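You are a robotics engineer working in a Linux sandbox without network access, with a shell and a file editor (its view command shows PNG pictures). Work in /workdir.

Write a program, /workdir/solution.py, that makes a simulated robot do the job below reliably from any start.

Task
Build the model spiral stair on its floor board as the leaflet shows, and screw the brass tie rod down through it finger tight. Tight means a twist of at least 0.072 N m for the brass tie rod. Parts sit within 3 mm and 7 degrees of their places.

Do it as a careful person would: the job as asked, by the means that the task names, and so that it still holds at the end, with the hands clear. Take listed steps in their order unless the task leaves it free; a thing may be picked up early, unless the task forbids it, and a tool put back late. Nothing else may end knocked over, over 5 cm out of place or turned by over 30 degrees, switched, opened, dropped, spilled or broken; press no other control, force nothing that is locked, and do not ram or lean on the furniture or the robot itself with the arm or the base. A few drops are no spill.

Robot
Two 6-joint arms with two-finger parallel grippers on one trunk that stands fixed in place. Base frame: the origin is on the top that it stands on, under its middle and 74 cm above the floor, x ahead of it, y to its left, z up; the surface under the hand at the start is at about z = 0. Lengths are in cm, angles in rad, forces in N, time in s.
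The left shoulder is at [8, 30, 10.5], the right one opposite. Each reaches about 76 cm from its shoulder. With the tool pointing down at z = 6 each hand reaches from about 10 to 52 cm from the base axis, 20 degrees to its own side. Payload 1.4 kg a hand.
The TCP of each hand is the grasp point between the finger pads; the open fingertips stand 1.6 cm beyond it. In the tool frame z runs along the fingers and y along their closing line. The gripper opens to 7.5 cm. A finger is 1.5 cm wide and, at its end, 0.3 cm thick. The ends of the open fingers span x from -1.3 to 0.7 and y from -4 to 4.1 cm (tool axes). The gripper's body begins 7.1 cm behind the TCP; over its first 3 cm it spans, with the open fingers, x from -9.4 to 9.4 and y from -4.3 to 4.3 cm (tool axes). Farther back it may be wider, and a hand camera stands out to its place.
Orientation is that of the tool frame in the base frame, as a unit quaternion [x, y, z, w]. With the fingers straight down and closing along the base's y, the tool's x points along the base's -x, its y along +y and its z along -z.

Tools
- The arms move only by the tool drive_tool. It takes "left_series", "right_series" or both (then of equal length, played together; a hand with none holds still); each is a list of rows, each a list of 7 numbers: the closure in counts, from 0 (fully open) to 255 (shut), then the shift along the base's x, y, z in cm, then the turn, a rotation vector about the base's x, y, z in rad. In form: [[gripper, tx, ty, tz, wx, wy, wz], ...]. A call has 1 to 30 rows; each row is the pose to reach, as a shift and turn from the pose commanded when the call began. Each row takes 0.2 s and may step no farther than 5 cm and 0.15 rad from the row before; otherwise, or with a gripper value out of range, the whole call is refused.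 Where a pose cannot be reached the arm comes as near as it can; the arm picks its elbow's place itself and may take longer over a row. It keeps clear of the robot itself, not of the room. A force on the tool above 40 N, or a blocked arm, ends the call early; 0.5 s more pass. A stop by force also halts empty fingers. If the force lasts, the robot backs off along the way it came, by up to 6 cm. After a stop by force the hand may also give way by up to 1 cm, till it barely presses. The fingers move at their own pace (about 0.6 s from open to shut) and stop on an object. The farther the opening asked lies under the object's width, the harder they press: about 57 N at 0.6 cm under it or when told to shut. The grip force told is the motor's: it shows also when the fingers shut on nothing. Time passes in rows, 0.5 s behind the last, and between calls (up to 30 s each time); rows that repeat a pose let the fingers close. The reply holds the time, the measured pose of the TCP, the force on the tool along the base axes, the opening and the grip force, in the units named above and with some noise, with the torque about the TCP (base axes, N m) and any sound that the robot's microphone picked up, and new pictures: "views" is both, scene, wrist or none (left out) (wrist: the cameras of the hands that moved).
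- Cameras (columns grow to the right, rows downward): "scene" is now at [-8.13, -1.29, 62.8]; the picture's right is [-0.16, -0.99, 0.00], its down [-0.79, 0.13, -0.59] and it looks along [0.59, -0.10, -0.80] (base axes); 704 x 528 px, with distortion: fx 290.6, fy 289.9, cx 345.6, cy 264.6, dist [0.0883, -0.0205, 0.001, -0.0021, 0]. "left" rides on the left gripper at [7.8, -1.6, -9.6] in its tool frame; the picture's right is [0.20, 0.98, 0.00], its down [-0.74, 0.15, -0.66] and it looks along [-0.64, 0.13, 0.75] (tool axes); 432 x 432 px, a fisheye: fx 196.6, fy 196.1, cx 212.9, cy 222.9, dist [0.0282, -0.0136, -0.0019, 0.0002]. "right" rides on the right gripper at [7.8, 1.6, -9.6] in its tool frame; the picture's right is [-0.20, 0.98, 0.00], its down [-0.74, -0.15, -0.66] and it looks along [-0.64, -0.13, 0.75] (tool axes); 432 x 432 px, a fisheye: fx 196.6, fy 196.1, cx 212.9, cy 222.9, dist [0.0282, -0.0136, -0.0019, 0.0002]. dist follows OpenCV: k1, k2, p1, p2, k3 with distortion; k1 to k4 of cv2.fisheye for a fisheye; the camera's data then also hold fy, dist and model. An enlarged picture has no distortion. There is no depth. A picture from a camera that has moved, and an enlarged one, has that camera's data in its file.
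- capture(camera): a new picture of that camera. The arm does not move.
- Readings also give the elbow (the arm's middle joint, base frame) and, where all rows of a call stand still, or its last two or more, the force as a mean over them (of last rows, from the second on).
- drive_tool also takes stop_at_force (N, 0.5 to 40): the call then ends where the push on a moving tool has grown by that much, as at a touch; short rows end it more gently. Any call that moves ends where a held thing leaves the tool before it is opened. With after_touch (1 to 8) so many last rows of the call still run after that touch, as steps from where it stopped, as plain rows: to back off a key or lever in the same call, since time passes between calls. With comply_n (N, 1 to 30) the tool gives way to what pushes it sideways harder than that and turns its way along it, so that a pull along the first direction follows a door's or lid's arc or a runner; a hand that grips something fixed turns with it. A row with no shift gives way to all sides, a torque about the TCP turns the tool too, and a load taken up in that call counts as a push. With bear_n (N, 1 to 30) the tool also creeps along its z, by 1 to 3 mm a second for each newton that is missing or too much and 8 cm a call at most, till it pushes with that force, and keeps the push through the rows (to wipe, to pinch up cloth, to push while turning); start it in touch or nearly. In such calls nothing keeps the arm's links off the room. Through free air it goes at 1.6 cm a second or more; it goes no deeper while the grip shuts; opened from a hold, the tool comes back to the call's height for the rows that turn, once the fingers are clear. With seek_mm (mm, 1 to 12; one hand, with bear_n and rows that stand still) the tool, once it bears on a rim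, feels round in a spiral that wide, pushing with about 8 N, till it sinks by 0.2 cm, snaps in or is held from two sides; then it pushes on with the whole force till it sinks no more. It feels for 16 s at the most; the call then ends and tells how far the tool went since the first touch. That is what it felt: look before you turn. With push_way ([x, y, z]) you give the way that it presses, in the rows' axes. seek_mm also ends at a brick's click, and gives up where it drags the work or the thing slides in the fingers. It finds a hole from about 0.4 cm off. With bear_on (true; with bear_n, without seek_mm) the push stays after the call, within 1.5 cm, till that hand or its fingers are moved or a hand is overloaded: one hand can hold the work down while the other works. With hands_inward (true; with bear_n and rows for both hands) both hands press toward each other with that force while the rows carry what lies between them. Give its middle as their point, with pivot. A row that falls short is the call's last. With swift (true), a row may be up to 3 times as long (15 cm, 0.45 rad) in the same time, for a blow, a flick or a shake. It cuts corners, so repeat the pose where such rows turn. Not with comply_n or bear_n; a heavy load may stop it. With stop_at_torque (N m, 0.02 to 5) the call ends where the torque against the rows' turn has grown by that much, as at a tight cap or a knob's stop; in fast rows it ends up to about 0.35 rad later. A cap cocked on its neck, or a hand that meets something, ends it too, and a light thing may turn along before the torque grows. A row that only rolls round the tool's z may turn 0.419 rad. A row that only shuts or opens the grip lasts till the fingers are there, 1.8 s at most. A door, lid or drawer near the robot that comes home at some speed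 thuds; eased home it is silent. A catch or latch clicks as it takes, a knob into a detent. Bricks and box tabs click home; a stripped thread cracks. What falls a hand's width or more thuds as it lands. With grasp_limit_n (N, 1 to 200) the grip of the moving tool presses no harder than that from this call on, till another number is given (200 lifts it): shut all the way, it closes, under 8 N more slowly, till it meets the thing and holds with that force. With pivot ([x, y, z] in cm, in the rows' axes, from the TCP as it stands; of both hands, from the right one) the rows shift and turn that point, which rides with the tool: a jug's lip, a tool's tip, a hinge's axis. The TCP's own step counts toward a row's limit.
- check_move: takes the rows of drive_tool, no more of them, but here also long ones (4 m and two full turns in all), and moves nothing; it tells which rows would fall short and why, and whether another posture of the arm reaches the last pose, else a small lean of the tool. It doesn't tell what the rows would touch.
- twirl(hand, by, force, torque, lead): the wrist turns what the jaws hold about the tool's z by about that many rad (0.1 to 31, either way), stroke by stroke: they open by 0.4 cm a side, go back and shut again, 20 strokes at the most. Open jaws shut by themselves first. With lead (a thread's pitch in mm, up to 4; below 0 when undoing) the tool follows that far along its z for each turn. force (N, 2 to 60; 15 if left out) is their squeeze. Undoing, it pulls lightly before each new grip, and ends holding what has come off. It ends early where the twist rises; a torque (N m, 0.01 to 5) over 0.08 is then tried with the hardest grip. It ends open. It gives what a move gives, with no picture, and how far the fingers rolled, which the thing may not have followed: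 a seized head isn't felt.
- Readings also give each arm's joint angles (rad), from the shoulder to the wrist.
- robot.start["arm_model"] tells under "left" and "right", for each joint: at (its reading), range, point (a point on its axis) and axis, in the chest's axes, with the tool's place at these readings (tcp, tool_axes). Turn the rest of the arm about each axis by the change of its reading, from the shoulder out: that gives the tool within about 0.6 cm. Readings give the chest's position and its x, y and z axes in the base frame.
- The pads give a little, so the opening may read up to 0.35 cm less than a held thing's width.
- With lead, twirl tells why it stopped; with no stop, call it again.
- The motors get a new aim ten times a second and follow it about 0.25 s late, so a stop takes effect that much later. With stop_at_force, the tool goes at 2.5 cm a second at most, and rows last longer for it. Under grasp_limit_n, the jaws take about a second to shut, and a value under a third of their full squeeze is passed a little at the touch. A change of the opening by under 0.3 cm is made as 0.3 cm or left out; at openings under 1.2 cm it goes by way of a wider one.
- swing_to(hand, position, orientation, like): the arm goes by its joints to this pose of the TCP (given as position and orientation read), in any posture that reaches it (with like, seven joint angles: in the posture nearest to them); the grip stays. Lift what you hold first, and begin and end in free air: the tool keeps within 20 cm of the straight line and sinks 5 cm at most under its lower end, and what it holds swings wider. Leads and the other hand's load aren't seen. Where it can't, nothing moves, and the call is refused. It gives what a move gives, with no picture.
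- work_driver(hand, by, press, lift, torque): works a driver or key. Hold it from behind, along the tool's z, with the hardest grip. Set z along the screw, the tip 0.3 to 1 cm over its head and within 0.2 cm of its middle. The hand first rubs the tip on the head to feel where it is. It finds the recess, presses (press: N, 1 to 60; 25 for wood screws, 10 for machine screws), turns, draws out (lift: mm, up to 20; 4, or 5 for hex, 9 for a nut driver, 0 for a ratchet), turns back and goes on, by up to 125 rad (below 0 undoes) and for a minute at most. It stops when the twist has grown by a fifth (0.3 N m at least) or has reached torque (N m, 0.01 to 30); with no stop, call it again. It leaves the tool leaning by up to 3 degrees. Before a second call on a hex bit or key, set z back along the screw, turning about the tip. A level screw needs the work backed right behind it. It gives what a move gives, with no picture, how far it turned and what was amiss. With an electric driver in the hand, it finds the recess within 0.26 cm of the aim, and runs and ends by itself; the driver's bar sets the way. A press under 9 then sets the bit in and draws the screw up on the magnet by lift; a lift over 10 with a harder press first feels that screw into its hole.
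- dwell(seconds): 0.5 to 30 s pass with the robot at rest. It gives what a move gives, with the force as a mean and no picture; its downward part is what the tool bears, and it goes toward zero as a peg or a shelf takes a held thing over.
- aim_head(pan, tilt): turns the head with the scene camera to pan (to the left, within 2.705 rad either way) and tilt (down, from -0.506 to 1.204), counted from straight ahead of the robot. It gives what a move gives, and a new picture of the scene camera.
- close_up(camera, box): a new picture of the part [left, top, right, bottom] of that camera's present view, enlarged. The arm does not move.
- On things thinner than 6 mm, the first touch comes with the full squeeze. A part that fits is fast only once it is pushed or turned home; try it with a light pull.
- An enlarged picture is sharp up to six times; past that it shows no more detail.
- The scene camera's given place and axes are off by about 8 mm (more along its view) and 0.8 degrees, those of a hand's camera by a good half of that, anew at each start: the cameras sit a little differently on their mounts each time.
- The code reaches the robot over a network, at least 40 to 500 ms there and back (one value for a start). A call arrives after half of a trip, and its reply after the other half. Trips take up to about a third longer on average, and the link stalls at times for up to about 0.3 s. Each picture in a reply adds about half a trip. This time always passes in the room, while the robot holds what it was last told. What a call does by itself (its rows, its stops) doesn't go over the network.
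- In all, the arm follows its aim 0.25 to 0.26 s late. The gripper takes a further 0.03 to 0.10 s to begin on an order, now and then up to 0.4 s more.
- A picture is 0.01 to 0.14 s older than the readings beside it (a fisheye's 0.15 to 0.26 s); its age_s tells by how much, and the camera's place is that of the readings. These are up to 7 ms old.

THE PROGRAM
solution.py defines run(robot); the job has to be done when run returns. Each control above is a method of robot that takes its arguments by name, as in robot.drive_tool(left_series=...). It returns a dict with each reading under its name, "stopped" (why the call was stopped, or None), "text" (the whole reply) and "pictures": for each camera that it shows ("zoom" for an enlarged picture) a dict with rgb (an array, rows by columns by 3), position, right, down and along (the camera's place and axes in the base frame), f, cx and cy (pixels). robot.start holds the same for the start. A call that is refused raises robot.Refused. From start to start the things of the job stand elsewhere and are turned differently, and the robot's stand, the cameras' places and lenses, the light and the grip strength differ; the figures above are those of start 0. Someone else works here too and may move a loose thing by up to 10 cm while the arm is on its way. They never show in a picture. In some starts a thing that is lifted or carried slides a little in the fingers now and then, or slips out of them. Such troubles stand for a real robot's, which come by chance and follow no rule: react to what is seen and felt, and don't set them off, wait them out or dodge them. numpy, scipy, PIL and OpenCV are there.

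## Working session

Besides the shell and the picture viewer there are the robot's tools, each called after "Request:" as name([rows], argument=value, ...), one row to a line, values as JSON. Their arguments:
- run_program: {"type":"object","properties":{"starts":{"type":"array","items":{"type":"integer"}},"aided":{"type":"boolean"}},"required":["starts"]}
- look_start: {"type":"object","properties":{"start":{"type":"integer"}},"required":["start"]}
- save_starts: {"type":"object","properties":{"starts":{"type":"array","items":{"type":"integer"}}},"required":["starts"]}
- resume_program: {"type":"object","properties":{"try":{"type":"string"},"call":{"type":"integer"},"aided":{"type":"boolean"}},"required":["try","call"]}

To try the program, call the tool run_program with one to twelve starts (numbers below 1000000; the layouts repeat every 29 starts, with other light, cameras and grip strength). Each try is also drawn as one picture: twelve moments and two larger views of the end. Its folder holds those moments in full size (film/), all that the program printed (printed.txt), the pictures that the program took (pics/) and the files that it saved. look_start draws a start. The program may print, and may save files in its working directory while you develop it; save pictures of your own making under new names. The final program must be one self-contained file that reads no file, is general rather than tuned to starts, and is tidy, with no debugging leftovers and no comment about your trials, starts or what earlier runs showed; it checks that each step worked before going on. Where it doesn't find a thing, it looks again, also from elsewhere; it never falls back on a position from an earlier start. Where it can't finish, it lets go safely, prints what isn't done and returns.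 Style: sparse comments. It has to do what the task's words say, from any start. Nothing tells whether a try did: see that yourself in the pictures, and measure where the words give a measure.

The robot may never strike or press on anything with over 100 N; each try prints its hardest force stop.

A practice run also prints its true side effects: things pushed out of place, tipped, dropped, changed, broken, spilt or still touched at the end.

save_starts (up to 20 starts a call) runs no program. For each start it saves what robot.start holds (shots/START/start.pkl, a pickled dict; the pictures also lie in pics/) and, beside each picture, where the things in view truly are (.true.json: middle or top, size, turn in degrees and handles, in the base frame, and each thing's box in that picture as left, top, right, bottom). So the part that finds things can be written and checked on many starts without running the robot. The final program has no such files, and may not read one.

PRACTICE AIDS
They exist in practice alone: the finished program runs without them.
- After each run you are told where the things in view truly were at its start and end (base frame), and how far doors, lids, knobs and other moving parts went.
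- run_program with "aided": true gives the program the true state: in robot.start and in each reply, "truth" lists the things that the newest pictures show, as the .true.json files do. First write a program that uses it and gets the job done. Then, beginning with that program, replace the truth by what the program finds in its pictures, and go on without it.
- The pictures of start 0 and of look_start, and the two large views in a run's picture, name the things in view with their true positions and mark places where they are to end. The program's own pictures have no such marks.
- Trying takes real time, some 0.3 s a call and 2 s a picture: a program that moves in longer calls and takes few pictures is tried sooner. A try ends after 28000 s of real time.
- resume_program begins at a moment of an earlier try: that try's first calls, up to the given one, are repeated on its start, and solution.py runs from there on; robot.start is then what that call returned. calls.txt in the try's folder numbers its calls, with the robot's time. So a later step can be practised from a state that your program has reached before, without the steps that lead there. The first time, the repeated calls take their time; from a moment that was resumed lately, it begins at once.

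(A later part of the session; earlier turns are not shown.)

Request:
run_program(starts=[12,13,14,15,16,17,18,37,66])

```text
start 12: the program ran to its end; ended at 681 s after 426 calls; force stops 0; side effects: none; picture: runs/032_start12/film.png
truly, at the start (base frame, cm): stair floor board middle [38.9, 24.4, 3.2], turned -9.0 degrees; stair tread middle [38.8, 56.7, 3.3], turned 171.0 degrees; stair tread middle [13.9, 14.5, 3.3], turned 51.0 degrees; stair tread middle [28.6, 56.1, 3.3], turned 174.0 degrees; stair tread middle [20.9, 29.6, 3.3], turned 55.0 degrees; stair tread middle [35.7, 42.7, 3.3], turned 19.0 degrees; stair tread middle [31.2, 2.9, 3.3], turned 90.0 degrees; stair tread middle [45.3, 40.3, 3.3], turned 85.0 degrees; stair tread middle [16.5, -0.8, 3.3], turned -103.0 degrees; stair tread middle [10.8, 48.8, 3.3], turned -146.0 degrees; stair landing middle [42.8, 7.7, 3.4], turned -180.0 degrees; brass tie rod middle [25.4, 49.1, 9.6], turned 90.0 degrees; red doll t-shirt middle [35.8, -27.8, 2.0], its own corners (two of the hem, then the upper outer ends) [[31.4, -25.7, 0.1], [34.6, -26.1, 0.2], [29.6, -24.8, 0.3], [38.9, -33.2, 0.1]], the middle of its top edge [36.6, -20.9, 0.2], 28% lying open; leaflet middle [62.0, 20.1, 13.3], turned -89.0 degrees; folded red doll t-shirt middle [35.3, -62.7, 1.0], turned -91.0 degrees; folded red doll t-shirt middle [34.5, -63.0, 3.0], turned -89.0 degrees
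truly, at the end (base frame, cm): stair floor board middle [38.9, 24.4, 3.2], turned -9.0 degrees; stair tread middle [40.4, 26.5, 15.4], turned 52.0 degrees; stair tread middle [37.2, 22.4, 6.5], turned -129.0 degrees; stair tread middle [39.2, 27.0, 16.9], turned 82.0 degrees; stair tread middle [39.7, 22.0, 9.5], turned -69.0 degrees; stair tread middle [40.8, 22.8, 10.9], turned -39.0 degrees; stair tread middle [41.2, 25.4, 13.9], turned 22.0 degrees; stair tread middle [37.9, 26.8, 18.4], turned 112.0 degrees; stair tread middle [41.4, 24.0, 12.4], turned -9.0 degrees; stair tread middle [38.4, 21.9, 8.0], turned -99.0 degrees; stair landing middle [35.7, 24.5, 20.0], turned 142.0 degrees; brass tie rod middle [25.4, 49.1, 9.6], turned 90.0 degrees; folded red doll t-shirt middle [34.5, -63.0, 3.0], turned -89.0 degrees; folded red doll t-shirt middle [35.3, -62.7, 1.0], turned -91.0 degrees; fire log pack middle [35.0, 65.0, 0.9], turned -82.0 degrees; red doll t-shirt middle [35.8, -27.8, 2.0], its own corners (two of the hem, then the upper outer ends) [[31.4, -25.7, 0.1], [34.6, -26.1, 0.2], [29.6, -24.8, 0.3], [38.9, -33.2, 0.1]], the middle of its top edge [36.6, -20.9, 0.2], 28% lying open
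truly, parts that move: brown card box right back ear turns from 90 (shut) to 0 (open) degrees: 0 at the start, 0 to 0 on the way, 0 at the end; brown card box right side turns from 90 (shut) to 0 (open) degrees: -0 at the start, -0 to -0 on the way, -0 at the end; brown card box right front ear turns from 90 (shut) to 0 (open) degrees: -0 at the start, -0 to -0 on the way, -0 at the end; brown card box right lid wing turns from 90 (shut) to 0 (open) degrees: 0 at the start, 0 to 0 on the way, 0 at the end; brown card box lid turns from 90 (shut) to 0 (open) degrees: -0 at the start, -0 to -0 on the way, -0 at the end
ERR KeyboardInterrupt()
real 1039 cpu 59 stack 10 tight False ['the tie rod is out of reach', 'the stair is not to be seen as it should stand', 'the stair is not to be seen as it should stand', 'the stair is not to be seen as it should stand', 'the stair is not to be seen as it should stand', 'the stair is not to be seen as it should stand']

start 13: the program ran to its end; ended at 1137 s after 735 calls; force stops 0; side effects: none; picture: runs/032_start13/film.png
truly, at the start (base frame, cm): stair floor board middle [27.5, -9.0, 3.2], turned 1.0 degrees; stair tread middle [10.2, -3.0, 3.3], turned -144.0 degrees; stair tread middle [16.6, 4.8, 3.3], turned -171.0 degrees; stair tread middle [47.2, -6.1, 3.3], turned -83.0 degrees; stair tread middle [27.4, -25.6, 3.3], turned 142.0 degrees; stair tread middle [36.6, 7.7, 3.3], turned -76.0 degrees; stair tread middle [27.6, -35.6, 3.3], turned 135.0 degrees; stair tread middle [38.2, 24.2, 3.3], turned 125.0 degrees; stair tread middle [37.6, -26.6, 3.3], turned -45.0 degrees; stair tread middle [12.3, 15.5, 3.3], turned 114.0 degrees; stair landing middle [44.2, -17.2, 3.4], turned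 -90.0 degrees; brass tie rod middle [25.4, 19.1, 9.6], turned 90.0 degrees; fire log pack middle [35.0, 35.0, 0.9], turned -82.0 degrees; brick panel pack middle [24.5, 35.0, 0.8], turned -10.0 degrees; brown card box right lid wing middle [32.5, 45.9, 0.2], turned to 0.0 degrees (shut 90.0, open 0.0); brown card box right back ear middle [23.8, 44.8, 0.2], turned to 0.0 degrees (shut 90.0, open 0.0)
truly, at the end (base frame, cm): stair floor board middle [27.4, -9.1, 3.2], turned 1.0 degrees; stair tread middle [26.1, -6.9, 18.5], turned 119.0 degrees; stair tread middle [28.7, -11.4, 9.5], turned -59.0 degrees; stair tread middle [27.5, -11.8, 8.0], turned -89.0 degrees; stair tread middle [26.2, -11.4, 6.5], turned -119.0 degrees; stair tread middle [30.0, -9.1, 12.5], turned 1.0 degrees; stair tread middle [29.7, -10.4, 11.0], turned -29.0 degrees; stair tread middle [27.4, -6.6, 17.0], turned 90.0 degrees; stair tread middle [29.6, -7.9, 14.0], turned 30.0 degrees; stair tread middle [28.7, -6.9, 15.5], turned 60.0 degrees; stair landing middle [24.2, -9.5, 20.0], turned 149.0 degrees; brass tie rod middle [27.4, -9.1, 11.3], turned 100.0 degrees; brown card box back wall middle [23.8, 55.0, 0.2], turned to -0.0 degrees (shut 90.0, open 0.0); brown card box middle [14.8, 55.0, 0.2], turned -90.0 degrees; brown card box right back ear middle [23.8, 44.8, 0.2], turned to 0.0 degrees (shut 90.0, open 0.0); brown card box lid middle [32.3, 55.0, 0.2], turned to -0.0 degrees (shut 90.0, open 0.0)
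truly, parts that move: brown card box right lid wing turns from 90 (shut) to 0 (open) degrees: 0 at the start, 0 to 0 on the way, 0 at the end; brown card box right back ear turns from 90 (shut) to 0 (open) degrees: 0 at the start, 0 to 0 on the way, 0 at the end; brown card box back wall turns from 90 (shut) to 0 (open) degrees: -0 at the start, -0 to -0 on the way, -0 at the end; brown card box lid turns from 90 (shut) to 0 (open) degrees: -0 at the start, -0 to -0 on the way, -0 at the end
None
real 2689 cpu 96 stack 10 tight True []

start 14: the program ran to its end; ended at 1156 s after 734 calls; force stops 0; side effects: none; picture: runs/032_start14/film.png
truly, at the start (base frame, cm): stair floor board middle [32.6, -6.0, 3.2], turned -93.0 degrees; stair tread middle [31.3, 26.6, 3.3], turned -148.0 degrees; stair tread middle [29.7, -30.2, 3.3], turned -87.0 degrees; stair tread middle [26.0, 11.8, 3.3], turned 1.0 degrees; stair tread middle [10.6, 0.3, 3.3], turned 138.0 degrees; stair tread middle [15.7, -20.0, 3.3], turned -170.0 degrees; stair tread middle [37.9, -21.7, 3.3], turned 90.0 degrees; stair tread middle [35.0, 16.4, 3.3], turned 110.0 degrees; stair tread middle [29.0, -22.2, 3.3], turned 177.0 degrees; stair tread middle [6.7, 15.6, 3.3], turned -156.0 degrees; stair landing middle [48.1, -25.5, 3.4], turned -92.0 degrees; brass tie rod middle [25.4, 19.1, 9.6], turned 90.0 degrees; fire log pack middle [35.0, 35.0, 0.9], turned -82.0 degrees; brick panel pack middle [24.5, 35.0, 0.8], turned -10.0 degrees; brown card box right lid wing middle [32.5, 45.9, 0.2], turned to 0.0 degrees (shut 90.0, open 0.0); brown card box right back ear middle [23.8, 44.8, 0.2], turned to 0.0 degrees (shut 90.0, open 0.0)
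truly, at the end (base frame, cm): stair floor board middle [32.4, -6.1, 3.2], turned -92.0 degrees; stair tread middle [30.2, -4.7, 6.5], turned 148.0 degrees; stair tread middle [33.5, -8.4, 14.0], turned -64.0 degrees; stair tread middle [34.6, -7.6, 15.5], turned -34.0 degrees; stair tread middle [35.0, -6.3, 17.0], turned -5.0 degrees; stair tread middle [31.0, -8.3, 11.0], turned -123.0 degrees; stair tread middle [34.8, -5.0, 18.5], turned 25.0 degrees; stair tread middle [29.8, -6.0, 8.0], turned 178.0 degrees; stair tread middle [32.2, -8.7, 12.5], turned -94.0 degrees; stair tread middle [30.1, -7.3, 9.5], turned -153.0 degrees; stair landing middle [32.4, -2.9, 20.0], turned 55.0 degrees; brass tie rod middle [32.4, -6.1, 11.3], turned 46.0 degrees; brown card box back wall middle [23.8, 55.0, 0.2], turned to -0.0 degrees (shut 90.0, open 0.0); brown card box right back ear middle [23.8, 44.8, 0.2], turned to 0.0 degrees (shut 90.0, open 0.0); brown card box middle [14.8, 55.0, 0.2], turned -90.0 degrees; brown card box lid middle [32.3, 55.0, 0.2], turned to -0.0 degrees (shut 90.0, open 0.0)
truly, parts that move: brown card box right lid wing turns from 90 (shut) to 0 (open) degrees: 0 at the start, 0 to 0 on the way, 0 at the end; brown card box right back ear turns from 90 (shut) to 0 (open) degrees: 0 at the start, 0 to 0 on the way, 0 at the end; brown card box back wall turns from 90 (shut) to 0 (open) degrees: -0 at the start, -0 to -0 on the way, -0 at the end; brown card box lid turns from 90 (shut) to 0 (open) degrees: -0 at the start, -0 to -0 on the way, -0 at the end; brown card box right front ear turns from 90 (shut) to 0 (open) degrees: -0 at the start, -0 to -0 on the way, -0 at the end; brown card box right side turns from 90 (shut) to 0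 (open) degrees: -0 at the start, -0 to -0 on the way, -0 at the end
None
real 2775 cpu 94 stack 10 tight True []

start 15: the program ran to its end; ended at 610 s after 492 calls; force stops 0; side effects: stair tread1 is still touched; picture: runs/032_start15/film.png
truly, at the start (base frame, cm): stair floor board middle [29.7, 13.8, 3.2], turned -97.0 degrees; stair tread middle [43.6, 27.8, 3.3], turned -82.0 degrees; stair tread middle [10.8, -0.4, 3.3], turned -99.0 degrees; stair tread middle [34.3, 29.2, 3.3], turned -41.0 degrees; stair tread middle [44.1, 9.7, 3.3], turned -100.0 degrees; stair tread middle [5.4, 17.1, 3.3], turned -176.0 degrees; stair tread middle [32.7, -5.8, 3.3], turned 86.0 degrees; stair tread middle [32.3, -16.9, 3.3], turned 176.0 degrees; stair tread middle [25.0, 29.6, 3.3], turned -54.0 degrees; stair landing middle [50.0, -6.0, 3.4], turned -102.0 degrees; brass tie rod middle [25.4, 39.1, 9.6], turned 90.0 degrees; red doll t-shirt middle [35.8, -37.8, 2.0], its own corners (two of the hem, then the upper outer ends) [[31.4, -35.7, 0.1], [34.6, -36.1, 0.2], [29.6, -34.8, 0.3], [38.9, -43.2, 0.1]], the middle of its top edge [36.6, -30.9, 0.2], 28% lying open; leaflet middle [62.4, 14.0, 13.3], turned -90.0 degrees; fire log pack middle [35.0, 55.0, 0.9], turned -82.0 degrees; brick panel pack middle [24.5, 55.0, 0.8], turned -10.0 degrees; brown card box right lid wing middle [32.5, 65.9, 0.2], turned to 0.0 degrees (shut 90.0, open 0.0)
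truly, at the end (base frame, cm): stair floor board middle [29.7, 13.8, 3.2], turned -97.0 degrees; stair tread middle [24.3, 55.9, 27.1], turned 20.0 degrees; stair tread middle [10.8, -0.4, 3.3], turned -99.0 degrees; stair tread middle [30.0, 9.9, 12.2], turned -97.0 degrees; stair tread middle [27.4, 13.4, 8.3], turned 174.0 degrees; stair tread middle [5.4, 17.1, 3.3], turned -176.0 degrees; stair tread middle [27.8, 14.9, 6.9], turned 144.0 degrees; stair tread middle [15.3, 38.8, 3.3], turned -173.0 degrees; stair tread middle [28.6, 10.6, 10.8], turned -127.0 degrees; stair tread middle [27.7, 11.9, 9.6], turned -157.0 degrees; stair landing middle [50.0, -6.0, 3.4], turned -102.0 degrees; brass tie rod middle [25.4, 39.1, 9.6], turned 90.0 degrees; brick panel pack middle [24.5, 55.0, 0.8], turned -10.0 degrees; fire log pack middle [35.0, 55.0, 0.9], turned -82.0 degrees; brown card box right side middle [14.8, 64.8, 0.2], turned to -0.0 degrees (shut 90.0, open 0.0); red doll t-shirt middle [35.8, -37.8, 2.0], its own corners (two of the hem, then the upper outer ends) [[31.4, -35.7, 0.1], [34.6, -36.1, 0.2], [29.6, -34.8, 0.3], [38.9, -43.2, 0.1]], the middle of its top edge [36.6, -30.9, 0.2], 28% lying open
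truly, parts that move: brown card box right lid wing turns from 90 (shut) to 0 (open) degrees: 0 at the start, 0 to 0 on the way, 0 at the end; brown card box right back ear turns from 90 (shut) to 0 (open) degrees: 0 at the start, 0 to 0 on the way, 0 at the end; brown card box right side turns from 90 (shut) to 0 (open) degrees: -0 at the start, -0 to -0 on the way, -0 at the end; brown card box right front ear turns from 90 (shut) to 0 (open) degrees: -0 at the start, -0 to -0 on the way, -0 at the end
ERR KeyboardInterrupt()
real 1033 cpu 69 stack 4 tight False ['the arm fell short', 'the arm fell short', 'the arm fell short', 'the arm fell short', 'the tread or its seat is not to be seen', 'the stair is not to be seen as it should stand']

start 16: the program ran to its end; ended at 716 s after 562 calls; force stops 0; side effects: none; picture: runs/032_start16/film.png
truly, at the start (base frame, cm): stair floor board middle [31.4, 33.4, 3.2], turned -85.0 degrees; stair tread middle [14.6, 23.1, 3.3], turned 20.0 degrees; stair tread middle [35.0, 4.5, 3.3], turned 134.0 degrees; stair tread middle [9.7, 52.4, 3.3], turned 169.0 degrees; stair tread middle [32.7, 13.3, 3.3], turned -18.0 degrees; stair tread middle [20.9, 50.8, 3.3], turned -74.0 degrees; stair tread middle [12.0, 14.7, 3.3], turned -177.0 degrees; stair tread middle [27.4, 50.0, 3.3], turned -87.0 degrees; stair tread middle [44.8, 26.9, 3.3], turned 92.0 degrees; stair tread middle [41.8, 49.0, 3.3], turned 55.0 degrees; stair landing middle [22.6, 6.3, 3.4], turned 71.0 degrees; brass tie rod middle [25.4, 59.1, 9.6], turned 90.0 degrees; red doll t-shirt middle [35.8, -17.8, 2.0], its own corners (two of the hem, then the upper outer ends) [[31.4, -15.7, 0.1], [34.6, -16.1, 0.2],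 [29.6, -14.8, 0.3], [38.9, -23.2, 0.1]], the middle of its top edge [36.6, -10.9, 0.2], 28% lying open; leaflet middle [62.4, 34.0, 13.3], turned -90.0 degrees; folded red doll t-shirt middle [34.5, -53.0, 3.0], turned -89.0 degrees; folded red doll t-shirt middle [35.3, -52.7, 1.0], turned -91.0 degrees
truly, at the end (base frame, cm): stair floor board middle [31.4, 33.4, 3.2], turned -85.0 degrees; stair tread middle [33.7, 32.3, 15.4], turned -26.0 degrees; stair tread middle [30.2, 31.1, 10.9], turned -115.0 degrees; stair tread middle [29.0, 34.6, 6.5], turned 155.0 degrees; stair tread middle [34.0, 33.6, 16.9], turned 5.0 degrees; stair tread middle [29.2, 31.9, 9.5], turned -145.0 degrees; stair tread middle [28.8, 33.2, 8.0], turned -175.0 degrees; stair tread middle [31.6, 30.8, 12.4], turned -85.0 degrees; stair tread middle [25.2, 27.2, 2.3], turned 175.0 degrees; stair tread middle [32.8, 31.3, 13.9], turned -56.0 degrees; stair landing middle [22.6, 6.3, 3.4], turned 71.0 degrees; brass tie rod middle [25.5, 59.2, 9.6], turned 75.0 degrees; leaflet middle [62.4, 34.0, 13.3], turned -90.0 degrees; folded red doll t-shirt middle [34.5, -53.0, 3.0], turned -89.0 degrees; folded red doll t-shirt middle [35.3, -52.7, 1.0], turned -91.0 degrees; red doll t-shirt middle [35.8, -17.8, 2.0], its own corners (two of the hem, then the upper outer ends) [[31.4, -15.7, 0.1], [34.6, -16.1, 0.2], [29.6, -14.8, 0.3], [38.9, -23.2, 0.1]], the middle of its top edge [36.6, -10.9, 0.2], 28% lying open
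truly, parts that move: brown card box right lid wing turns from 90 (shut) to 0 (open) degrees: 0 at the start, 0 to 0 on the way, 0 at the end; brown card box right side turns from 90 (shut) to 0 (open) degrees: -0 at the start, -0 to -0 on the way, -0 at the end; brown card box right back ear turns from 90 (shut) to 0 (open) degrees: 0 at the start, 0 to 0 on the way, 0 at the end
ERR KeyboardInterrupt()
real 978 cpu 82 stack 8 tight False ['stopped in row 4 (left hand): the held thing left ', 'stopped in row 8 (left hand): the arm was blocked ', 'stopped in row 8 (left hand): the arm was blocked ', 'stopped in row 8 (left hand): the arm was blocked ', 'no tread is to be seen', 'no tread is to be seen']

start 17: the program ran to its end; ended at 1109 s after 767 calls; force stops 0; side effects: none; picture: runs/032_start17/film.png
truly, at the start (base frame, cm): stair floor board middle [32.5, -8.0, 3.2], turned -90.0 degrees; stair tread middle [13.8, 16.0, 3.3], turned -156.0 degrees; stair tread middle [47.2, -21.4, 3.3], turned 116.0 degrees; stair tread middle [46.9, -5.7, 3.3], turned -163.0 degrees; stair tread middle [16.9, -17.7, 3.3], turned 123.0 degrees; stair tread middle [32.0, 12.4, 3.3], turned 124.0 degrees; stair tread middle [8.0, -1.1, 3.3], turned 99.0 degrees; stair tread middle [43.2, 15.2, 3.3], turned -133.0 degrees; stair tread middle [38.3, -22.8, 3.3], turned -72.0 degrees; stair tread middle [41.4, 25.7, 3.3], turned 23.0 degrees; stair landing middle [36.5, -38.8, 3.4], turned -127.0 degrees; brass tie rod middle [25.4, 19.1, 9.6], turned 90.0 degrees; fire log pack middle [35.0, 35.0, 0.9], turned -82.0 degrees; brick panel pack middle [24.5, 35.0, 0.8], turned -10.0 degrees; brown card box right lid wing middle [32.5, 45.9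, 0.2], turned to 0.0 degrees (shut 90.0, open 0.0); brown card box right back ear middle [23.8, 44.8, 0.2], turned to 0.0 degrees (shut 90.0, open 0.0)
truly, at the end (base frame, cm): stair floor board middle [32.4, -8.1, 3.2], turned -89.0 degrees; stair tread middle [29.8, -8.1, 8.0], turned -179.0 degrees; stair tread middle [34.7, -6.9, 18.5], turned 28.0 degrees; stair tread middle [31.1, -10.3, 11.0], turned -120.0 degrees; stair tread middle [30.2, -9.4, 9.5], turned -149.0 degrees; stair tread middle [35.0, -8.1, 17.0], turned -1.0 degrees; stair tread middle [34.6, -9.4, 15.5], turned -31.0 degrees; stair tread middle [30.1, -6.8, 6.5], turned 151.0 degrees; stair tread middle [32.4, -10.7, 12.5], turned -90.0 degrees; stair tread middle [33.7, -10.3, 14.0], turned -61.0 degrees; stair landing middle [32.2, -4.9, 20.0], turned 58.0 degrees; brass tie rod middle [32.4, -8.1, 11.3], turned 68.0 degrees; brown card box back wall middle [23.8, 55.0, 0.2], turned to -0.0 degrees (shut 90.0, open 0.0); brown card box middle [14.8, 55.0, 0.2], turned -90.0 degrees; brown card box right back ear middle [23.8, 44.8, 0.2], turned to 0.0 degrees (shut 90.0, open 0.0); brown card box lid middle [32.3, 55.0, 0.2], turned to -0.0 degrees (shut 90.0, open 0.0)
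truly, parts that move: brown card box right lid wing turns from 90 (shut) to 0 (open) degrees: 0 at the start, 0 to 0 on the way, 0 at the end; brown card box right back ear turns from 90 (shut) to 0 (open) degrees: 0 at the start, 0 to 0 on the way, 0 at the end; brown card box back wall turns from 90 (shut) to 0 (open) degrees: -0 at the start, -0 to -0 on the way, -0 at the end; brown card box left back ear turns from 90 (shut) to 0 (open) degrees: 0 at the start, 0 to 0 on the way, 0 at the end; brown card box lid turns from 90 (shut) to 0 (open) degrees: -0 at the start, -0 to -0 on the way, -0 at the end; brown card box right side turns from 90 (shut) to 0 (open) degrees: -0 at the start, -0 to -0 on the way, -0 at the end
None
real 2568 cpu 92 stack 10 tight True []

start 18: the program ran to its end; ended at 957 s after 696 calls; force stops 0; side effects: none; picture: runs/032_start18/film.png
truly, at the start (base frame, cm): stair floor board middle [29.8, 16.9, 3.2], turned -83.0 degrees; stair tread middle [9.6, 42.3, 3.3], turned -10.0 degrees; stair tread middle [27.3, -1.5, 3.3], turned 150.0 degrees; stair tread middle [43.6, 58.0, 3.3], turned 122.0 degrees; stair tread middle [11.8, 7.9, 3.3], turned -151.0 degrees; stair tread middle [35.5, 41.7, 3.3], turned 169.0 degrees; stair tread middle [14.1, 21.3, 3.3], turned 70.0 degrees; stair tread middle [34.4, 34.2, 3.3], turned 150.0 degrees; stair tread middle [46.4, 18.1, 3.3], turned 71.0 degrees; stair tread middle [25.0, 35.9, 3.3], turned 40.0 degrees; stair landing middle [37.5, -3.9, 3.4], turned -68.0 degrees; brass tie rod middle [25.4, 49.1, 9.6], turned 90.0 degrees; red doll t-shirt middle [35.8, -27.8, 2.0], its own corners (two of the hem, then the upper outer ends) [[31.4,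 -25.7, 0.1], [34.6, -26.1, 0.2], [29.6, -24.8, 0.3], [38.9, -33.2, 0.1]], the middle of its top edge [36.6, -20.9, 0.2], 28% lying open; leaflet middle [62.7, 32.1, 13.3], turned -91.0 degrees; folded red doll t-shirt middle [35.3, -62.7, 1.0], turned -91.0 degrees; folded red doll t-shirt middle [34.5, -63.0, 3.0], turned -89.0 degrees
truly, at the end (base frame, cm): stair floor board middle [29.7, 16.9, 3.2], turned -83.0 degrees; stair tread middle [32.4, 17.2, 16.9], turned 7.0 degrees; stair tread middle [27.2, 16.6, 8.0], turned -173.0 degrees; stair tread middle [31.9, 18.5, 18.4], turned 37.0 degrees; stair tread middle [30.1, 14.3, 12.4], turned -83.0 degrees; stair tread middle [32.2, 15.9, 15.4], turned -23.0 degrees; stair tread middle [27.7, 15.4, 9.5], turned -143.0 degrees; stair tread middle [28.8, 14.5, 10.9], turned -113.0 degrees; stair tread middle [27.4, 17.9, 6.5], turned 157.0 degrees; stair tread middle [31.3, 14.8, 13.9], turned -53.0 degrees; stair landing middle [29.1, 20.0, 20.0], turned 66.0 degrees; brass tie rod middle [29.7, 16.9, 11.7], turned 106.0 degrees; folded red doll t-shirt middle [34.5, -63.0, 3.0], turned -89.0 degrees; folded red doll t-shirt middle [35.3, -62.7, 1.0], turned -91.0 degrees; red doll t-shirt middle [35.8, -27.8, 2.0], its own corners (two of the hem, then the upper outer ends) [[31.4, -25.7, 0.1], [34.6, -26.1, 0.2], [29.6, -24.8, 0.3], [38.9, -33.2, 0.1]], the middle of its top edge [36.6, -20.9, 0.2], 28% lying open; leaflet middle [62.7, 32.1, 13.3], turned -91.0 degrees
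truly, parts that move: brown card box right back ear turns from 90 (shut) to 0 (open) degrees: 0 at the start, 0 to 0 on the way, 0 at the end; brown card box right side turns from 90 (shut) to 0 (open) degrees: -0 at the start, -0 to -0 on the way, -0 at the end; brown card box lid turns from 90 (shut) to 0 (open) degrees: -0 at the start, -0 to -0 on the way, -0 at the end; brown card box right lid wing turns from 90 (shut) to 0 (open) degrees: 0 at the start, 0 to 0 on the way, 0 at the end; brown card box right front ear turns from 90 (shut) to 0 (open) degrees: -0 at the start, -0 to -0 on the way, -0 at the end
ERR KeyboardInterrupt()
real 1683 cpu 106 stack 10 tight False ['row 1 steps farther than a row can; nothing moved', 'row 1 steps farther than a row can; nothing moved', 'row 1 steps farther than a row can; nothing moved', 'row 1 steps farther than a row can; nothing moved', 'row 1 steps farther than a row can; nothing moved', 'row 1 steps farther than a row can; nothing moved']

start 37: the program ran to its end; ended at 1032 s after 684 calls; force stops 0; side effects: none; picture: runs/032_start37/film.png
truly, at the start (base frame, cm): stair floor board middle [30.8, -8.4, 3.2], turned -87.0 degrees; stair tread middle [15.9, 21.7, 3.3], turned 101.0 degrees; stair tread middle [15.6, -25.5, 3.3], turned -34.0 degrees; stair tread middle [47.3, 1.6, 3.3], turned 147.0 degrees; stair tread middle [37.6, 9.4, 3.3], turned 79.0 degrees; stair tread middle [46.4, -9.9, 3.3], turned -118.0 degrees; stair tread middle [35.8, -25.6, 3.3], turned -90.0 degrees; stair tread middle [41.8, 19.8, 3.3], turned 139.0 degrees; stair tread middle [43.7, -23.7, 3.3], turned -64.0 degrees; stair tread middle [21.3, 8.3, 3.3], turned -38.0 degrees; stair landing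 middle [26.3, -31.4, 3.4], turned 36.0 degrees; brass tie rod middle [25.4, 19.1, 9.6], turned 90.0 degrees; fire log pack middle [35.0, 35.0, 0.9], turned -82.0 degrees; brick panel pack middle [24.5, 35.0, 0.8], turned -10.0 degrees; brown card box right lid wing middle [32.5, 45.9, 0.2], turned to 0.0 degrees (shut 90.0, open 0.0); brown card box right back ear middle [23.8, 44.8, 0.2], turned to 0.0 degrees (shut 90.0, open 0.0)
truly, at the end (base frame, cm): stair floor board middle [30.7, -8.3, 3.2], turned -87.0 degrees; stair tread middle [33.0, -7.0, 18.5], turned 29.0 degrees; stair tread middle [33.3, -8.3, 17.0], turned 0.0 degrees; stair tread middle [28.1, -8.4, 8.0], turned -177.0 degrees; stair tread middle [33.0, -9.5, 15.5], turned -30.0 degrees; stair tread middle [29.5, -10.6, 11.0], turned -118.0 degrees; stair tread middle [30.8, -10.9, 12.5], turned -89.0 degrees; stair tread middle [28.4, -7.1, 6.5], turned 153.0 degrees; stair tread middle [32.1, -10.5, 14.0], turned -59.0 degrees; stair tread middle [28.5, -9.7, 9.5], turned -148.0 degrees; stair landing middle [30.5, -5.1, 20.0], turned 59.0 degrees; brass tie rod middle [30.7, -8.3, 11.3], turned 44.0 degrees; brown card box back wall middle [23.8, 55.0, 0.2], turned to -0.0 degrees (shut 90.0, open 0.0); brown card box middle [14.8, 55.0, 0.2], turned -90.0 degrees; brown card box right back ear middle [23.8, 44.8, 0.2], turned to 0.0 degrees (shut 90.0, open 0.0); brown card box lid middle [32.3, 55.0, 0.2], turned to -0.0 degrees (shut 90.0, open 0.0)
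truly, parts that move: brown card box right lid wing turns from 90 (shut) to 0 (open) degrees: 0 at the start, 0 to 0 on the way, 0 at the end; brown card box right back ear turns from 90 (shut) to 0 (open) degrees: 0 at the start, 0 to 0 on the way, 0 at the end; brown card box back wall turns from 90 (shut) to 0 (open) degrees: -0 at the start, -0 to -0 on the way, -0 at the end; brown card box lid turns from 90 (shut) to 0 (open) degrees: -0 at the start, -0 to -0 on the way, -0 at the end; brown card box right side turns from 90 (shut) to 0 (open) degrees: -0 at the start, -0 to -0 on the way, -0 at the end
None
real 2455 cpu 100 stack 10 tight True []

start 66: the program ran to its end; ended at 1049 s after 663 calls; force stops 0; side effects: none; picture: runs/032_start66/film.png
truly, at the start (base frame, cm): stair floor board middle [30.8, -8.4, 3.2], turned -87.0 degrees; stair tread middle [15.9, 21.7, 3.3], turned 101.0 degrees; stair tread middle [15.6, -25.5, 3.3], turned -34.0 degrees; stair tread middle [47.3, 1.6, 3.3], turned 147.0 degrees; stair tread middle [37.6, 9.4, 3.3], turned 79.0 degrees; stair tread middle [46.4, -9.9, 3.3], turned -118.0 degrees; stair tread middle [35.8, -25.6, 3.3], turned -90.0 degrees; stair tread middle [41.8, 19.8, 3.3], turned 139.0 degrees; stair tread middle [43.7, -23.7, 3.3], turned -64.0 degrees; stair tread middle [21.3, 8.3, 3.3], turned -38.0 degrees; stair landing middle [26.3, -31.4, 3.4], turned 36.0 degrees; brass tie rod middle [25.4, 19.1, 9.6], turned 90.0 degrees; fire log pack middle [35.0, 35.0, 0.9], turned -82.0 degrees; brick panel pack middle [24.5, 35.0, 0.8], turned -10.0 degrees; brown card box right lid wing middle [32.5, 45.9, 0.2], turned to 0.0 degrees (shut 90.0, open 0.0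); brown card box right back ear middle [23.8, 44.8, 0.2], turned to 0.0 degrees (shut 90.0, open 0.0)
truly, at the end (base frame, cm): stair floor board middle [30.8, -8.4, 3.2], turned -87.0 degrees; stair tread middle [33.0, -7.1, 18.5], turned 30.0 degrees; stair tread middle [33.3, -8.4, 17.0], turned 0.0 degrees; stair tread middle [28.1, -8.5, 8.0], turned -177.0 degrees; stair tread middle [33.0, -9.6, 15.5], turned -29.0 degrees; stair tread middle [29.5, -10.7, 11.0], turned -118.0 degrees; stair tread middle [30.8, -11.0, 12.5], turned -88.0 degrees; stair tread middle [28.4, -7.2, 6.5], turned 153.0 degrees; stair tread middle [32.1, -10.6, 14.0], turned -59.0 degrees; stair tread middle [28.6, -9.8, 9.5], turned -147.0 degrees; stair landing middle [30.4, -5.2, 20.0], turned 60.0 degrees; brass tie rod middle [30.8, -8.4, 11.3], turned 62.0 degrees; brown card box back wall middle [23.8, 55.0, 0.2], turned to -0.0 degrees (shut 90.0, open 0.0); brown card box middle [14.8, 55.0, 0.2], turned -90.0 degrees; brown card box right back ear middle [23.8, 44.8, 0.2], turned to 0.0 degrees (shut 90.0, open 0.0); red doll t-shirt middle [35.8, -57.8, 2.0], its own corners (two of the hem, then the upper outer ends) [[31.4, -55.7, 0.1], [34.6, -56.1, 0.2], [29.6, -54.8, 0.3], [38.9, -63.2, 0.1]], the middle of its top edge [36.6, -50.9, 0.2], 28% lying open
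truly, parts that move: brown card box right lid wing turns from 90 (shut) to 0 (open) degrees: 0 at the start, 0 to 0 on the way, 0 at the end; brown card box right back ear turns from 90 (shut) to 0 (open) degrees: 0 at the start, 0 to 0 on the way, 0 at the end; brown card box back wall turns from 90 (shut) to 0 (open) degrees: -0 at the start, -0 to -0 on the way, -0 at the end; brown card box lid turns from 90 (shut) to 0 (open) degrees: -0 at the start, -0 to -0 on the way, -0 at the end; brown card box right side turns from 90 (shut) to 0 (open) degrees: -0 at the start, -0 to -0 on the way, -0 at the end
None
real 2307 cpu 87 stack 10 tight True []
```

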